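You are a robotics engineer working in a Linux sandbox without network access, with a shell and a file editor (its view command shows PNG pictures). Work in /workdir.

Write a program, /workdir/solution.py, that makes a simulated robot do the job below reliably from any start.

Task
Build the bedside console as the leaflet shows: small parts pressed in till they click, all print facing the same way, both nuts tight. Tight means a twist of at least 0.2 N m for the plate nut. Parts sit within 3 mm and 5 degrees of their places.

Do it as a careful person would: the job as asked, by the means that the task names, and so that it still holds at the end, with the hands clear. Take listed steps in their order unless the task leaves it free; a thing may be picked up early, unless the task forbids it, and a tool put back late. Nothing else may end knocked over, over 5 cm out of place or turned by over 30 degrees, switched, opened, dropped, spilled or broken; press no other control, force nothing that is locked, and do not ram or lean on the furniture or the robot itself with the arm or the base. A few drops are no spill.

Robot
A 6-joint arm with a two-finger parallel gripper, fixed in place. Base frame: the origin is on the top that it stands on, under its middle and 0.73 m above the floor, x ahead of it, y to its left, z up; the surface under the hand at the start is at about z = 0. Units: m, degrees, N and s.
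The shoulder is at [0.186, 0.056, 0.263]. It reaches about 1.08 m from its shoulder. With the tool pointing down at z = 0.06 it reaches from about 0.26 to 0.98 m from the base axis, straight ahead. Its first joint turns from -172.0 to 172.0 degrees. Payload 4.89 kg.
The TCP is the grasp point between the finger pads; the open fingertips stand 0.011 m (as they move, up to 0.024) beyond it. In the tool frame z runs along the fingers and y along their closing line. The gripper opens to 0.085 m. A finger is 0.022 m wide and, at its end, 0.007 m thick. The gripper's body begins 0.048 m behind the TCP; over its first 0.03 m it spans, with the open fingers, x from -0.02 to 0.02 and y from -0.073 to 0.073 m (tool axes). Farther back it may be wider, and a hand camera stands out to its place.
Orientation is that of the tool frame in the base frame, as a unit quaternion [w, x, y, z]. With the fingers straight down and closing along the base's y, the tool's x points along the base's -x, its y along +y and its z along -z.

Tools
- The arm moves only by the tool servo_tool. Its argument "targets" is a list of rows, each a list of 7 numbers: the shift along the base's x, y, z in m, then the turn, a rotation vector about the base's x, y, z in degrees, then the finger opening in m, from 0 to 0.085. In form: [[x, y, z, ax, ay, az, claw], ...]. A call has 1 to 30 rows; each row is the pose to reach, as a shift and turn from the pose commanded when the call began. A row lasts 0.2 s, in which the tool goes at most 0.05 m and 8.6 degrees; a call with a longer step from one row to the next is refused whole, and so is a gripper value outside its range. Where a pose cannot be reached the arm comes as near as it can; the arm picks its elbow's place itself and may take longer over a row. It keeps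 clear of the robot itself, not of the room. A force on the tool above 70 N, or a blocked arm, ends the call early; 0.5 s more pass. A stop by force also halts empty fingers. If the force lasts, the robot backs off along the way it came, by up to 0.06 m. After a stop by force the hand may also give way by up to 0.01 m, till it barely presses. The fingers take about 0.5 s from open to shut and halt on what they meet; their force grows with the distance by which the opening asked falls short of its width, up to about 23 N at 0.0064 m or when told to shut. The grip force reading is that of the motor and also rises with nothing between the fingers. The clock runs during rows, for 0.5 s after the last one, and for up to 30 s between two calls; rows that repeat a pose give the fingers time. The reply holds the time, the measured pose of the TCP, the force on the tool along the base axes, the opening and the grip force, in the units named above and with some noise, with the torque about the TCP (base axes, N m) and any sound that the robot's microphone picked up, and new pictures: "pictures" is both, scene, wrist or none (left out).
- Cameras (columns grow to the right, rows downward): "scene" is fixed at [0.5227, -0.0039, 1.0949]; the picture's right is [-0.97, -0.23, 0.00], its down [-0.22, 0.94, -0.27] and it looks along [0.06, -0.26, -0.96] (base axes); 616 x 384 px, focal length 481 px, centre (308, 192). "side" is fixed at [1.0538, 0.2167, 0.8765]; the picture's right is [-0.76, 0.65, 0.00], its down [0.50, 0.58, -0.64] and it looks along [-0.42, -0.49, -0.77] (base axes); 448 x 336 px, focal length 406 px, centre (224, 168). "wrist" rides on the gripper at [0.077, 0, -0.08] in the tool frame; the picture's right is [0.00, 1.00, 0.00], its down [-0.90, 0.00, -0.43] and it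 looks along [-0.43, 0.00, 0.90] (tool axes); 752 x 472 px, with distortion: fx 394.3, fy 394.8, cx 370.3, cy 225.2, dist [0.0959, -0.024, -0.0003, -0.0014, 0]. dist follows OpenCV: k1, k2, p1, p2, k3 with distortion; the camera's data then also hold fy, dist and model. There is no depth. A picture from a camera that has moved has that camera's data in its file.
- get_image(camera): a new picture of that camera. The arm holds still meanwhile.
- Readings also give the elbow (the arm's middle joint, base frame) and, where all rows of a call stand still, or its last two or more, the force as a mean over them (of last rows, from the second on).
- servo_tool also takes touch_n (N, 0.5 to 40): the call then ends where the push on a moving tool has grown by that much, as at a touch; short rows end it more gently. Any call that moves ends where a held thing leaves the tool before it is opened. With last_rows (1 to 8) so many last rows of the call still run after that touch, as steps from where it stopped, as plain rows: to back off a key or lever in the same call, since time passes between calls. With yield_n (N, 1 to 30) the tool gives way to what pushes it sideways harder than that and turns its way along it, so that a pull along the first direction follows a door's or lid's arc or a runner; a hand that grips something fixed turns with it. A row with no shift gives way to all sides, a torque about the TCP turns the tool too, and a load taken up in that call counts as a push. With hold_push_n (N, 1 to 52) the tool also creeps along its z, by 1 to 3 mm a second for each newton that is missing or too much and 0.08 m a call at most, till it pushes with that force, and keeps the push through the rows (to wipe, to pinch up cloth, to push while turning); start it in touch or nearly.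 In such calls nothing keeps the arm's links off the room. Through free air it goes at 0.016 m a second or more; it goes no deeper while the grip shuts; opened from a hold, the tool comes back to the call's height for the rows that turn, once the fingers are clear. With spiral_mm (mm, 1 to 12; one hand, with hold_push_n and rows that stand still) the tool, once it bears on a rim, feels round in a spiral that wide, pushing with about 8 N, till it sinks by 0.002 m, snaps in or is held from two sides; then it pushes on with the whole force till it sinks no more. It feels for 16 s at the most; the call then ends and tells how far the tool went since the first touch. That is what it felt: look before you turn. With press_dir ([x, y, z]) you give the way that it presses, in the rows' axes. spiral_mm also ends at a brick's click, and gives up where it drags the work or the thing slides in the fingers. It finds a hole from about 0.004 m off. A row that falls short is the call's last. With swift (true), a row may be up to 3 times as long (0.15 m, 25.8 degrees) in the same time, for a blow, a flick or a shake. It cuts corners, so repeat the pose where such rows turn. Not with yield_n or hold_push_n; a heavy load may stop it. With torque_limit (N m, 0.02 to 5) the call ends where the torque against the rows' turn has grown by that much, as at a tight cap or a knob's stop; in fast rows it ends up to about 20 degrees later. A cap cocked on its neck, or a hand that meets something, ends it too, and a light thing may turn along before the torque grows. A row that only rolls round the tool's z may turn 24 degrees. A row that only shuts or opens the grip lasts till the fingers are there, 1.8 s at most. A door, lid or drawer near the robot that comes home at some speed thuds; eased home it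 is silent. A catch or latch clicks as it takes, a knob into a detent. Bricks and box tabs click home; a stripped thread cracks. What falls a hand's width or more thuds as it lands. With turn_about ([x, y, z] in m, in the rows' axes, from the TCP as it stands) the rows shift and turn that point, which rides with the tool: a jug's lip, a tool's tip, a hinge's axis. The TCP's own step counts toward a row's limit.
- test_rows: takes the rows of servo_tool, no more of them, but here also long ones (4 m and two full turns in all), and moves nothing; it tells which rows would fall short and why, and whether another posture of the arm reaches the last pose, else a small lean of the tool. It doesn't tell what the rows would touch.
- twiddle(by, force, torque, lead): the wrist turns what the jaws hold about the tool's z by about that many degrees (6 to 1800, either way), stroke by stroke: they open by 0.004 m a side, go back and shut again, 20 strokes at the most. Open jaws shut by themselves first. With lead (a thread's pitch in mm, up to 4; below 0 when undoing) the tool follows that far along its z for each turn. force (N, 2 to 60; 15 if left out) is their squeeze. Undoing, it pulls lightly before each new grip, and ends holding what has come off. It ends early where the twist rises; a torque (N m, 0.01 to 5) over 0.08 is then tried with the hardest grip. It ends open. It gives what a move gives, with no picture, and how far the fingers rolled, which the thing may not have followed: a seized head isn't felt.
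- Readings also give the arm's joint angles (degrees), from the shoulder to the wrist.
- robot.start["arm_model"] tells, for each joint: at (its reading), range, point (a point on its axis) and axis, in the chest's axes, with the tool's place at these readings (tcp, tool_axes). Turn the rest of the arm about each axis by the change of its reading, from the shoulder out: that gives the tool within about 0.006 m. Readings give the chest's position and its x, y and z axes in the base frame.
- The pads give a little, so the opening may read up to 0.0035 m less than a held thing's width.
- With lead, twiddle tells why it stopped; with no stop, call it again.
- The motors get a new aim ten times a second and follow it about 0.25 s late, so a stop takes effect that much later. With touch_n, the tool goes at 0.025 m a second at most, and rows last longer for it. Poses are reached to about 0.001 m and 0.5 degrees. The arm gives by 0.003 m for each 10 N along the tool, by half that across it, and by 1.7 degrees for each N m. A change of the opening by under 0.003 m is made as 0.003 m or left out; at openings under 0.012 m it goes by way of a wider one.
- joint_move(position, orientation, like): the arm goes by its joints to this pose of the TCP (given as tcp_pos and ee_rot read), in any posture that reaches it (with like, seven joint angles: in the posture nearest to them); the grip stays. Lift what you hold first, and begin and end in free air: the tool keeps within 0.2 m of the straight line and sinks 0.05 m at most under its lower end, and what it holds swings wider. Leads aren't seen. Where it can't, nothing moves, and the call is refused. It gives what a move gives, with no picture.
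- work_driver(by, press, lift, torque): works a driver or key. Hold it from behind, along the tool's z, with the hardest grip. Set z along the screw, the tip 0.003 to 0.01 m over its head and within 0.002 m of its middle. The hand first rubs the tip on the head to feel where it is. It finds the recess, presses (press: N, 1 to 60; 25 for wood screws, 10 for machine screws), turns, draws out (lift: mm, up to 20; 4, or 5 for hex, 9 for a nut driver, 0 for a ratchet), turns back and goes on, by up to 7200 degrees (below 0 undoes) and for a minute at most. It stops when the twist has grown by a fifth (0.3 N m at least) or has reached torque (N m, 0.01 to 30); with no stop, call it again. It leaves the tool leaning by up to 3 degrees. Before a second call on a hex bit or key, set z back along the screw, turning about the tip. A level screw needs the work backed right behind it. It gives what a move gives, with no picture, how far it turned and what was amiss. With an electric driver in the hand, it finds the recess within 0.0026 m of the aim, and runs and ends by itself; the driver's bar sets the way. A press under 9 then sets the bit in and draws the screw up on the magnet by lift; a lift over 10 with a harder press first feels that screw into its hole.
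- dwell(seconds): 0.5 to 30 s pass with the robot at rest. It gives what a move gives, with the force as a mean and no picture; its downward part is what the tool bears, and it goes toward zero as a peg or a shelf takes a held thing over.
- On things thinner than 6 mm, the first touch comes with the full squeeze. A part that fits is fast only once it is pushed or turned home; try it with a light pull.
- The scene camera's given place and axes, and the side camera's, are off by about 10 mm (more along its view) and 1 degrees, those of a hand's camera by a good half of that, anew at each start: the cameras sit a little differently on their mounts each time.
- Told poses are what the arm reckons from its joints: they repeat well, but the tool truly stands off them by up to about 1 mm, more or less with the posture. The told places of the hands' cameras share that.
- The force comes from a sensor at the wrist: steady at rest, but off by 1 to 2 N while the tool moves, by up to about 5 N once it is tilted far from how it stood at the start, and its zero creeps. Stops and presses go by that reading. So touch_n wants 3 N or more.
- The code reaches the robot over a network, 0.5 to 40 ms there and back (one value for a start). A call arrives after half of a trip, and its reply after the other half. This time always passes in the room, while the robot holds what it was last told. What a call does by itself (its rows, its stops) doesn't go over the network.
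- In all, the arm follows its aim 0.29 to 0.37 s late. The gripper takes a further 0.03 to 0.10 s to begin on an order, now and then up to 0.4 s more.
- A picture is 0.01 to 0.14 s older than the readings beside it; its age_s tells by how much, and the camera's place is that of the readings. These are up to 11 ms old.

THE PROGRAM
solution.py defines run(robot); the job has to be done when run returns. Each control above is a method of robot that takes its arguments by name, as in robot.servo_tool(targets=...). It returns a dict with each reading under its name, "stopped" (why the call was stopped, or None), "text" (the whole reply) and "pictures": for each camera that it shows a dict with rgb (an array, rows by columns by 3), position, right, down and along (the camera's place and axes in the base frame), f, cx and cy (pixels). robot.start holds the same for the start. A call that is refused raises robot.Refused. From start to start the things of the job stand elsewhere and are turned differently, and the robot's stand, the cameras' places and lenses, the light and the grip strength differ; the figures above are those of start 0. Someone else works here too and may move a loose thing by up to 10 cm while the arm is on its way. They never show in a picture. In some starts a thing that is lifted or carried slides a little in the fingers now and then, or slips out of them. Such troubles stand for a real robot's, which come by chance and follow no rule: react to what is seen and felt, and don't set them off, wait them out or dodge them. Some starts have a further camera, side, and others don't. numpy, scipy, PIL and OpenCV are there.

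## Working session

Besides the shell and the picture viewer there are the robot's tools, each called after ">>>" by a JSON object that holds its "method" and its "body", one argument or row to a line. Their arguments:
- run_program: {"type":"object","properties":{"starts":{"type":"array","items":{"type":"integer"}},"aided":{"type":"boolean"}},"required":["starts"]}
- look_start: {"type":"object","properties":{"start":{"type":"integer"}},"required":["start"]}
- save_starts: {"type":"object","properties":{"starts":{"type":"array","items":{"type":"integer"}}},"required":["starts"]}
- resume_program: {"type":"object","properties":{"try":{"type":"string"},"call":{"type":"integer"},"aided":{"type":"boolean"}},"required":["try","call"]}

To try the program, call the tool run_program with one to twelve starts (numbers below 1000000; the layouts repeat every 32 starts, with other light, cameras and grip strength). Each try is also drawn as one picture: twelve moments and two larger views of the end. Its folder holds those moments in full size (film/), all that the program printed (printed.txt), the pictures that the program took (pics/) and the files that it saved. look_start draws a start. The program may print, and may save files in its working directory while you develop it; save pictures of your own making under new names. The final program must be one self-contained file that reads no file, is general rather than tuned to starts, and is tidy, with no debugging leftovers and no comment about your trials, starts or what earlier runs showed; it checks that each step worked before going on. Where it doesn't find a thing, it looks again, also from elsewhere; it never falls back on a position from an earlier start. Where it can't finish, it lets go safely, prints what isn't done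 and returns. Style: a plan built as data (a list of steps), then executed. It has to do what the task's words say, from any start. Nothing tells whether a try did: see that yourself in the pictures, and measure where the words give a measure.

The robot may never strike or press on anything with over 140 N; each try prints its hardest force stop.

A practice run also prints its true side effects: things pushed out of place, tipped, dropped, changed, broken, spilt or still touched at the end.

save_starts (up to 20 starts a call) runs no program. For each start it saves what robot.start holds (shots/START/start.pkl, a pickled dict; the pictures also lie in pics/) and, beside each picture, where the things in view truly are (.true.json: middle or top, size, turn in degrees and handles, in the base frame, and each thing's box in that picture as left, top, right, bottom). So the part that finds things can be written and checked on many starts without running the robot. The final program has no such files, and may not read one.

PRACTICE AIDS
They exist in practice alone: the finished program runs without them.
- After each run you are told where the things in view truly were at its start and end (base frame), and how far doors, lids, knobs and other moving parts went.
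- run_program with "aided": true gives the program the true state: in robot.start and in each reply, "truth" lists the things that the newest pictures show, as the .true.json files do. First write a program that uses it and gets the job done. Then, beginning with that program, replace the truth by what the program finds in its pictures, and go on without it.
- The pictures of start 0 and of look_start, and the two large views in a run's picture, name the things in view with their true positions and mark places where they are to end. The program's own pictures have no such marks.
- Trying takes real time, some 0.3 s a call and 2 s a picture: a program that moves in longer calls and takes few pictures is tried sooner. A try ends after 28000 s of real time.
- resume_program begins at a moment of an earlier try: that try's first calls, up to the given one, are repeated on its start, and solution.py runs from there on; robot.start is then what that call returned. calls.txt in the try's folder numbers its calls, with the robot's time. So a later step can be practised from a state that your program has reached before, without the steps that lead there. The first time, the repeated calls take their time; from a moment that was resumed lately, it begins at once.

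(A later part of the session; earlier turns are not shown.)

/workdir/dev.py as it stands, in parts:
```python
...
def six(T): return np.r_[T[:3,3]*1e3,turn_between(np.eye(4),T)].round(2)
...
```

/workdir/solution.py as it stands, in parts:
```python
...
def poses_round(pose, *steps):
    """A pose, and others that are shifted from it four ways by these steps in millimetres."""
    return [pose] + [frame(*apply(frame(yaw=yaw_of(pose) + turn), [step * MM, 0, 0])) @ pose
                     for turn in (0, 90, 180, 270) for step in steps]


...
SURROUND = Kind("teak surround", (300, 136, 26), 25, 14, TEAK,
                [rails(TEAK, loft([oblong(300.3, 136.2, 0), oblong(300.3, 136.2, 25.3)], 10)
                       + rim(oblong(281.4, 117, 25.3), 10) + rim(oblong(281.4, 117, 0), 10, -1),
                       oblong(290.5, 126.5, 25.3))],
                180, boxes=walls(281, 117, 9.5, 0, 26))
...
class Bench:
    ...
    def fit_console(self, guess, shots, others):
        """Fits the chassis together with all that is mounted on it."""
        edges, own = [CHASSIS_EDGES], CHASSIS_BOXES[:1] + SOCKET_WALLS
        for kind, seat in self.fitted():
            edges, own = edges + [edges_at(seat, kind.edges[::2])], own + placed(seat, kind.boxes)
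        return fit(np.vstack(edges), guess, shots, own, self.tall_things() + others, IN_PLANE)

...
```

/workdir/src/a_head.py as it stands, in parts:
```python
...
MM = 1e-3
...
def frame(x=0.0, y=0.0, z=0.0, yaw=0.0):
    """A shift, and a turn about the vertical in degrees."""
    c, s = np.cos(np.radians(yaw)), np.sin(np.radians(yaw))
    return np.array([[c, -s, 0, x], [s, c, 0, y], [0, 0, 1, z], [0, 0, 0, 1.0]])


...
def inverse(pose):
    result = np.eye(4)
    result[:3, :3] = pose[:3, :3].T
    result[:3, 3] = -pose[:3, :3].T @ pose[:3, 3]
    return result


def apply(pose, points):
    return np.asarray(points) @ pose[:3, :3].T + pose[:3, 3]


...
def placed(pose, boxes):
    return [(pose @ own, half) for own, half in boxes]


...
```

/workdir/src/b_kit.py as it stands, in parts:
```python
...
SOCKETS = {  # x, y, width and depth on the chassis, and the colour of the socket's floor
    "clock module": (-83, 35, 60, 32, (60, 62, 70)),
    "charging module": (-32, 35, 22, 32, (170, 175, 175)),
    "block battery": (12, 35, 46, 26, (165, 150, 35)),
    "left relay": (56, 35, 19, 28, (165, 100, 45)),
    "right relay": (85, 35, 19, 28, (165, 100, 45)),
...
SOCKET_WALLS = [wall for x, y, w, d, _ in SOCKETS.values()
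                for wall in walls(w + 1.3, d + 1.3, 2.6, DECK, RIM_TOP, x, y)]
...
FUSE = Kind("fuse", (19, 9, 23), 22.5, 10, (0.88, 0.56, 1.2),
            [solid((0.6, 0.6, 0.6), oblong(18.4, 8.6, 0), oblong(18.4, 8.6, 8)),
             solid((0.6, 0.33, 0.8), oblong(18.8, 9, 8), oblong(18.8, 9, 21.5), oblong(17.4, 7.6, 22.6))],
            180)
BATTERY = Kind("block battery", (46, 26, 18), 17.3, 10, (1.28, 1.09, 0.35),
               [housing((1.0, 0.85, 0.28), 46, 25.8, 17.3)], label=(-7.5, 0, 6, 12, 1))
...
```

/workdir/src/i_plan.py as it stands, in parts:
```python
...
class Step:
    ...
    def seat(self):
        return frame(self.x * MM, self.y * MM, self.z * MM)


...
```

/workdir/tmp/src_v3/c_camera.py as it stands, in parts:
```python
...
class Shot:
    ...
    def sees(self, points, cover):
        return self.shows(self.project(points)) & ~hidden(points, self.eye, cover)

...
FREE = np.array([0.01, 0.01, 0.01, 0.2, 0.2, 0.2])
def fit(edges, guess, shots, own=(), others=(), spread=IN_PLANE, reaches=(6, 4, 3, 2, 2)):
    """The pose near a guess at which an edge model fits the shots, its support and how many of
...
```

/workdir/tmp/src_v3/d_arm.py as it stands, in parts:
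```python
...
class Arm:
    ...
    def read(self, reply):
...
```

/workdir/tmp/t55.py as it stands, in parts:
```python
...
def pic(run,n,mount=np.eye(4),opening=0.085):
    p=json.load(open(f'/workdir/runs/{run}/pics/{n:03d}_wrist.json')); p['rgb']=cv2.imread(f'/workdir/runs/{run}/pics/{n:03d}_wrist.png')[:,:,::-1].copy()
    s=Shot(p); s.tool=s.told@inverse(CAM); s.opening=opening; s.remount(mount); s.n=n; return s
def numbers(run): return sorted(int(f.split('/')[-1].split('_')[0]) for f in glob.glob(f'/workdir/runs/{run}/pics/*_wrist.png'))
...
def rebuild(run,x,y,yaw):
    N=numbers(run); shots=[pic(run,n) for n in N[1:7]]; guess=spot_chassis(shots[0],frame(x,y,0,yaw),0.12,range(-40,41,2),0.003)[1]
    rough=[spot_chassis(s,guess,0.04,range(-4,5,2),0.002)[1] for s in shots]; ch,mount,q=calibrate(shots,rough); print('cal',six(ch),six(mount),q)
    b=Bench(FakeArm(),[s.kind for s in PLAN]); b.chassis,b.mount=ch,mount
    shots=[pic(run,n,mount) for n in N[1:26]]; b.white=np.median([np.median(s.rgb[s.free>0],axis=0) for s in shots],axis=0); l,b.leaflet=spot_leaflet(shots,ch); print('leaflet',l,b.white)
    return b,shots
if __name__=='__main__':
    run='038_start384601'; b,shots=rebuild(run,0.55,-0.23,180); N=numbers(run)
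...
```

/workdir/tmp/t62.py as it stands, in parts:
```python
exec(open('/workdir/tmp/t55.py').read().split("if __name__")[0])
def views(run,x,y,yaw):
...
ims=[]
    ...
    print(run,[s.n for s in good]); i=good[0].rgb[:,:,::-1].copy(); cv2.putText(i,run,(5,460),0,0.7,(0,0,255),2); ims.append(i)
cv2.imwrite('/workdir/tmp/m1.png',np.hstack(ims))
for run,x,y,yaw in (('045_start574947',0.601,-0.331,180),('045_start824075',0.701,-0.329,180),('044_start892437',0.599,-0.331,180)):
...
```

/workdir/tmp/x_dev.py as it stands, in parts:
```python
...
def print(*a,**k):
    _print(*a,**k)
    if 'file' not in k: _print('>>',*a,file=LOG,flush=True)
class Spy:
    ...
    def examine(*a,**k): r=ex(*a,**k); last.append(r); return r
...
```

```bash
cd /workdir; python3 - <<'E'
s=open('tmp/t62.py').read()
a=s.index("    good=["); b=s.index("cv2.imwrite")
s=s[:a]+'''    good=[s for s in S[30:] if abs(np.linalg.norm(s.tool[:3,3]-seat[:3,3])-0.17)<0.006]
    print(run,[s.n for s in good]); i=cv2.resize(good[-1 if len(good)<2 else 1].rgb[:,:,::-1],(600,377)); cv2.putText(i,run,(5,370),0,0.6,(0,0,255),2); ims.append(i)
    for k,name in ((BATTERY,'block battery'),(FUSE,'fuse')):
        g=b.chassis@frame(*np.array(SOCKETS[name][:2])*MM,0.016); f=examine(k,g,good[:2],b.white,placed(b.chassis,SOCKET_WALLS),FREE); print('  ',name,round(f.merit,2),six(inverse(g)@f.pose))
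'''+s[b:].replace('m1.png','m2.png')
open('tmp/t62.py','w').write(s)
E
python3 tmp/t62.py 2>&1 | grep -v -E '^(cal|leaflet)'
```

```text
045_start473864 [181, 347, 351]
   block battery 0.78 [ 0.89 -0.72 -0.06 -0.56 -0.31  0.77]
   fuse 0.59 [-4.58 -1.5   3.91 -1.77  0.68 -1.98]
045_start323827 [293, 417, 499, 502, 565, 568, 683]
   block battery 0.37 [ 1.57  1.79 -0.36  2.8   1.07  2.33]
   fuse 0.6 [-2.83 -5.02  2.89 -5.26  4.31  5.31]
045_start574947 410 0.7 [-1.21  1.29  1.78 -0.05 -0.62 -0.08] [1.3 1.5 3.5]
045_start574947 435 0.71 [-1.25  1.13  1.69 -0.05 -0.63 -0.06] [1.4 1.3 3.4]
045_start574947 491 0.71 [-1.02  0.65  1.61  0.1  -0.6   0.06] [1.1 0.8 3.3]
045_start574947 519 0.71 [ 0.06  0.78 -0.14 -0.06  0.01  0.09] [0.2 1.  0.2]
045_start824075 444 0.78 [ 0.18 -0.36  1.83 -0.01 -0.56 -0.37] [0.6 1.3 3.3]
045_start824075 469 0.78 [ 0.26 -0.35  1.77 -0.   -0.58 -0.39] [0.7 1.4 3.3]
045_start824075 499 0.77 [ 0.15 -0.1  -0.02  0.09  0.06 -0.24] [0.4 0.7 0.3]
044_start892437 483 0.67 [-0.19  0.83  1.51 -0.2  -0.77  0.  ] [0.2 0.9 3.7]
044_start892437 508 0.67 [-0.31  0.71  1.42 -0.24 -0.78  0.03] [0.4 0.8 3.7]
044_start892437 536 0.67 [-0.96  0.86 -0.42 -0.26 -0.2  -0.13] [1.1 1.2 1.2]
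```

```bash
cd /workdir; cat > tmp/t63.py <<'E'
exec(open('/workdir/tmp/t55.py').read().split("if __name__")[0])
ims=[]
for run,x,y,yaw,ns in (('045_start473864',0.444,0.021,-45,(347,351)),('045_start323827',0.599,-0.23,180,(499,502))):
    b,_=rebuild(run,x,y,yaw); good=[pic(run,n,b.mount) for n in ns]
    ch=b.fit_console(b.chassis,good,placed(b.chassis@frame(z=0.016),SURROUND.boxes))[0]
    for k,name in ((BATTERY,'block battery'),(FUSE,'fuse')):
        g=ch@frame(*np.array(SOCKETS[name][:2])*MM,0.016); f=max((examine(k,q,good,b.white,placed(ch,SOCKET_WALLS),FREE) for q in poses_round(g,2)),key=lambda f:f.merit); print(run,name,round(f.merit,2),six(inverse(g)@f.pose))
    i=cv2.resize(good[0].rgb[:,:,::-1],(600,377)); cv2.putText(i,run,(5,370),0,0.6,(0,0,255),2); ims.append(i)
cv2.imwrite('/workdir/tmp/m2.png',np.hstack(ims))
E
python3 tmp/t63.py 2>&1 | grep -v -E '^(cal|leaflet)'; cmp solution.py runs/045_start728428/solution.py && echo same
```

```text
045_start473864 block battery 0.77 [-0.15  0.23  0.65  1.41  0.59  1.01]
045_start473864 fuse 0.6 [-0.49 -0.74  0.08 -2.09  0.64 -1.23]
045_start323827 block battery 0.82 [-0.25  0.05  0.4   0.09  0.74  0.49]
045_start323827 fuse 0.69 [-0.3   7.7   8.05  4.25  0.24  0.73]
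same
```

View /workdir/tmp/m2.png

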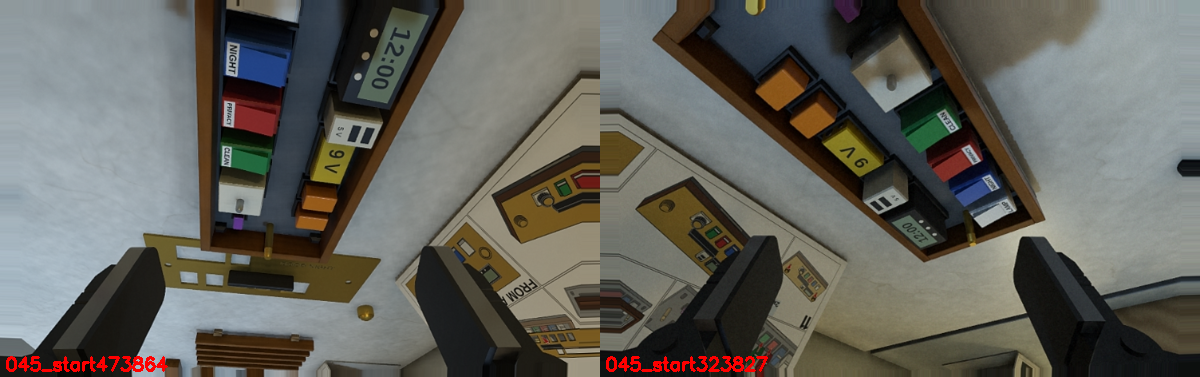

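```bash
cd /workdir; cat > tmp/t64.py <<'E'
exec(open('/workdir/tmp/t55.py').read().split("if __name__")[0])
run='045_start323827'; b,_=rebuild(run,0.599,-0.23,180); S=[pic(run,n,b.mount) for n in numbers(run) if 200<n<600]
g=b.chassis@frame(0.1,-0.033,0.016); walls_=placed(b.chassis,SOCKET_WALLS)
S=[s for s in S if s.sees(apply(g,FUSE.hull),[]).all() and np.linalg.norm(s.eye-g[:3,3])<0.32]
S=[(s,examine(FUSE,g,[s],b.white,walls_)) for s in S]
for s,f in S: print(s.n,round(f.merit,2),six(inverse(g)@f.pose)[[0,1,5]],end=' | ')
good=[s for s,f in S if f.merit>0.5]
pose,q,n=fit(FUSE.edges,g,good,FUSE.core,walls_,FREE); print('\njoint',len(good),round(q,2),six(inverse(g)@pose))
E
python3 tmp/t64.py 2>&1 | grep -v -E '^(cal|leaflet)'
```

```text
203 0.54 [ 0.22 -0.6  -1.13] | 207 0.68 [ 0.55 -0.18 -0.9 ] | 210 0.64 [ 0.06 -0.33  2.8 ] | 213 0.65 [0.61 0.5  2.95] | 218 0.65 [ 0.43 -0.75  0.73] | 241 0.66 [ 0.83 -0.31 -0.38] | 417 0.58 [ 0.75 -1.15  2.68] | 442 0.52 [ 0.41 -0.6   0.77] | 456 0.55 [ 0.49 -1.07 -2.04] | 466 0.12 [-0.12  0.13  9.75] | 502 0.64 [ 0.36 -0.53 -0.07] | 514 0.52 [-0.35 -1.02 -2.72] | 523 0.09 [ 0.09  0.49 -1.28] | 568 0.68 [ 0.31 -0.22 -0.28] | 593 0.01 [-1.05 -0.06  6.56] | 
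joint 12 0.72 [ 0.18 -0.17  0.24  0.64  1.01  0.33]
```

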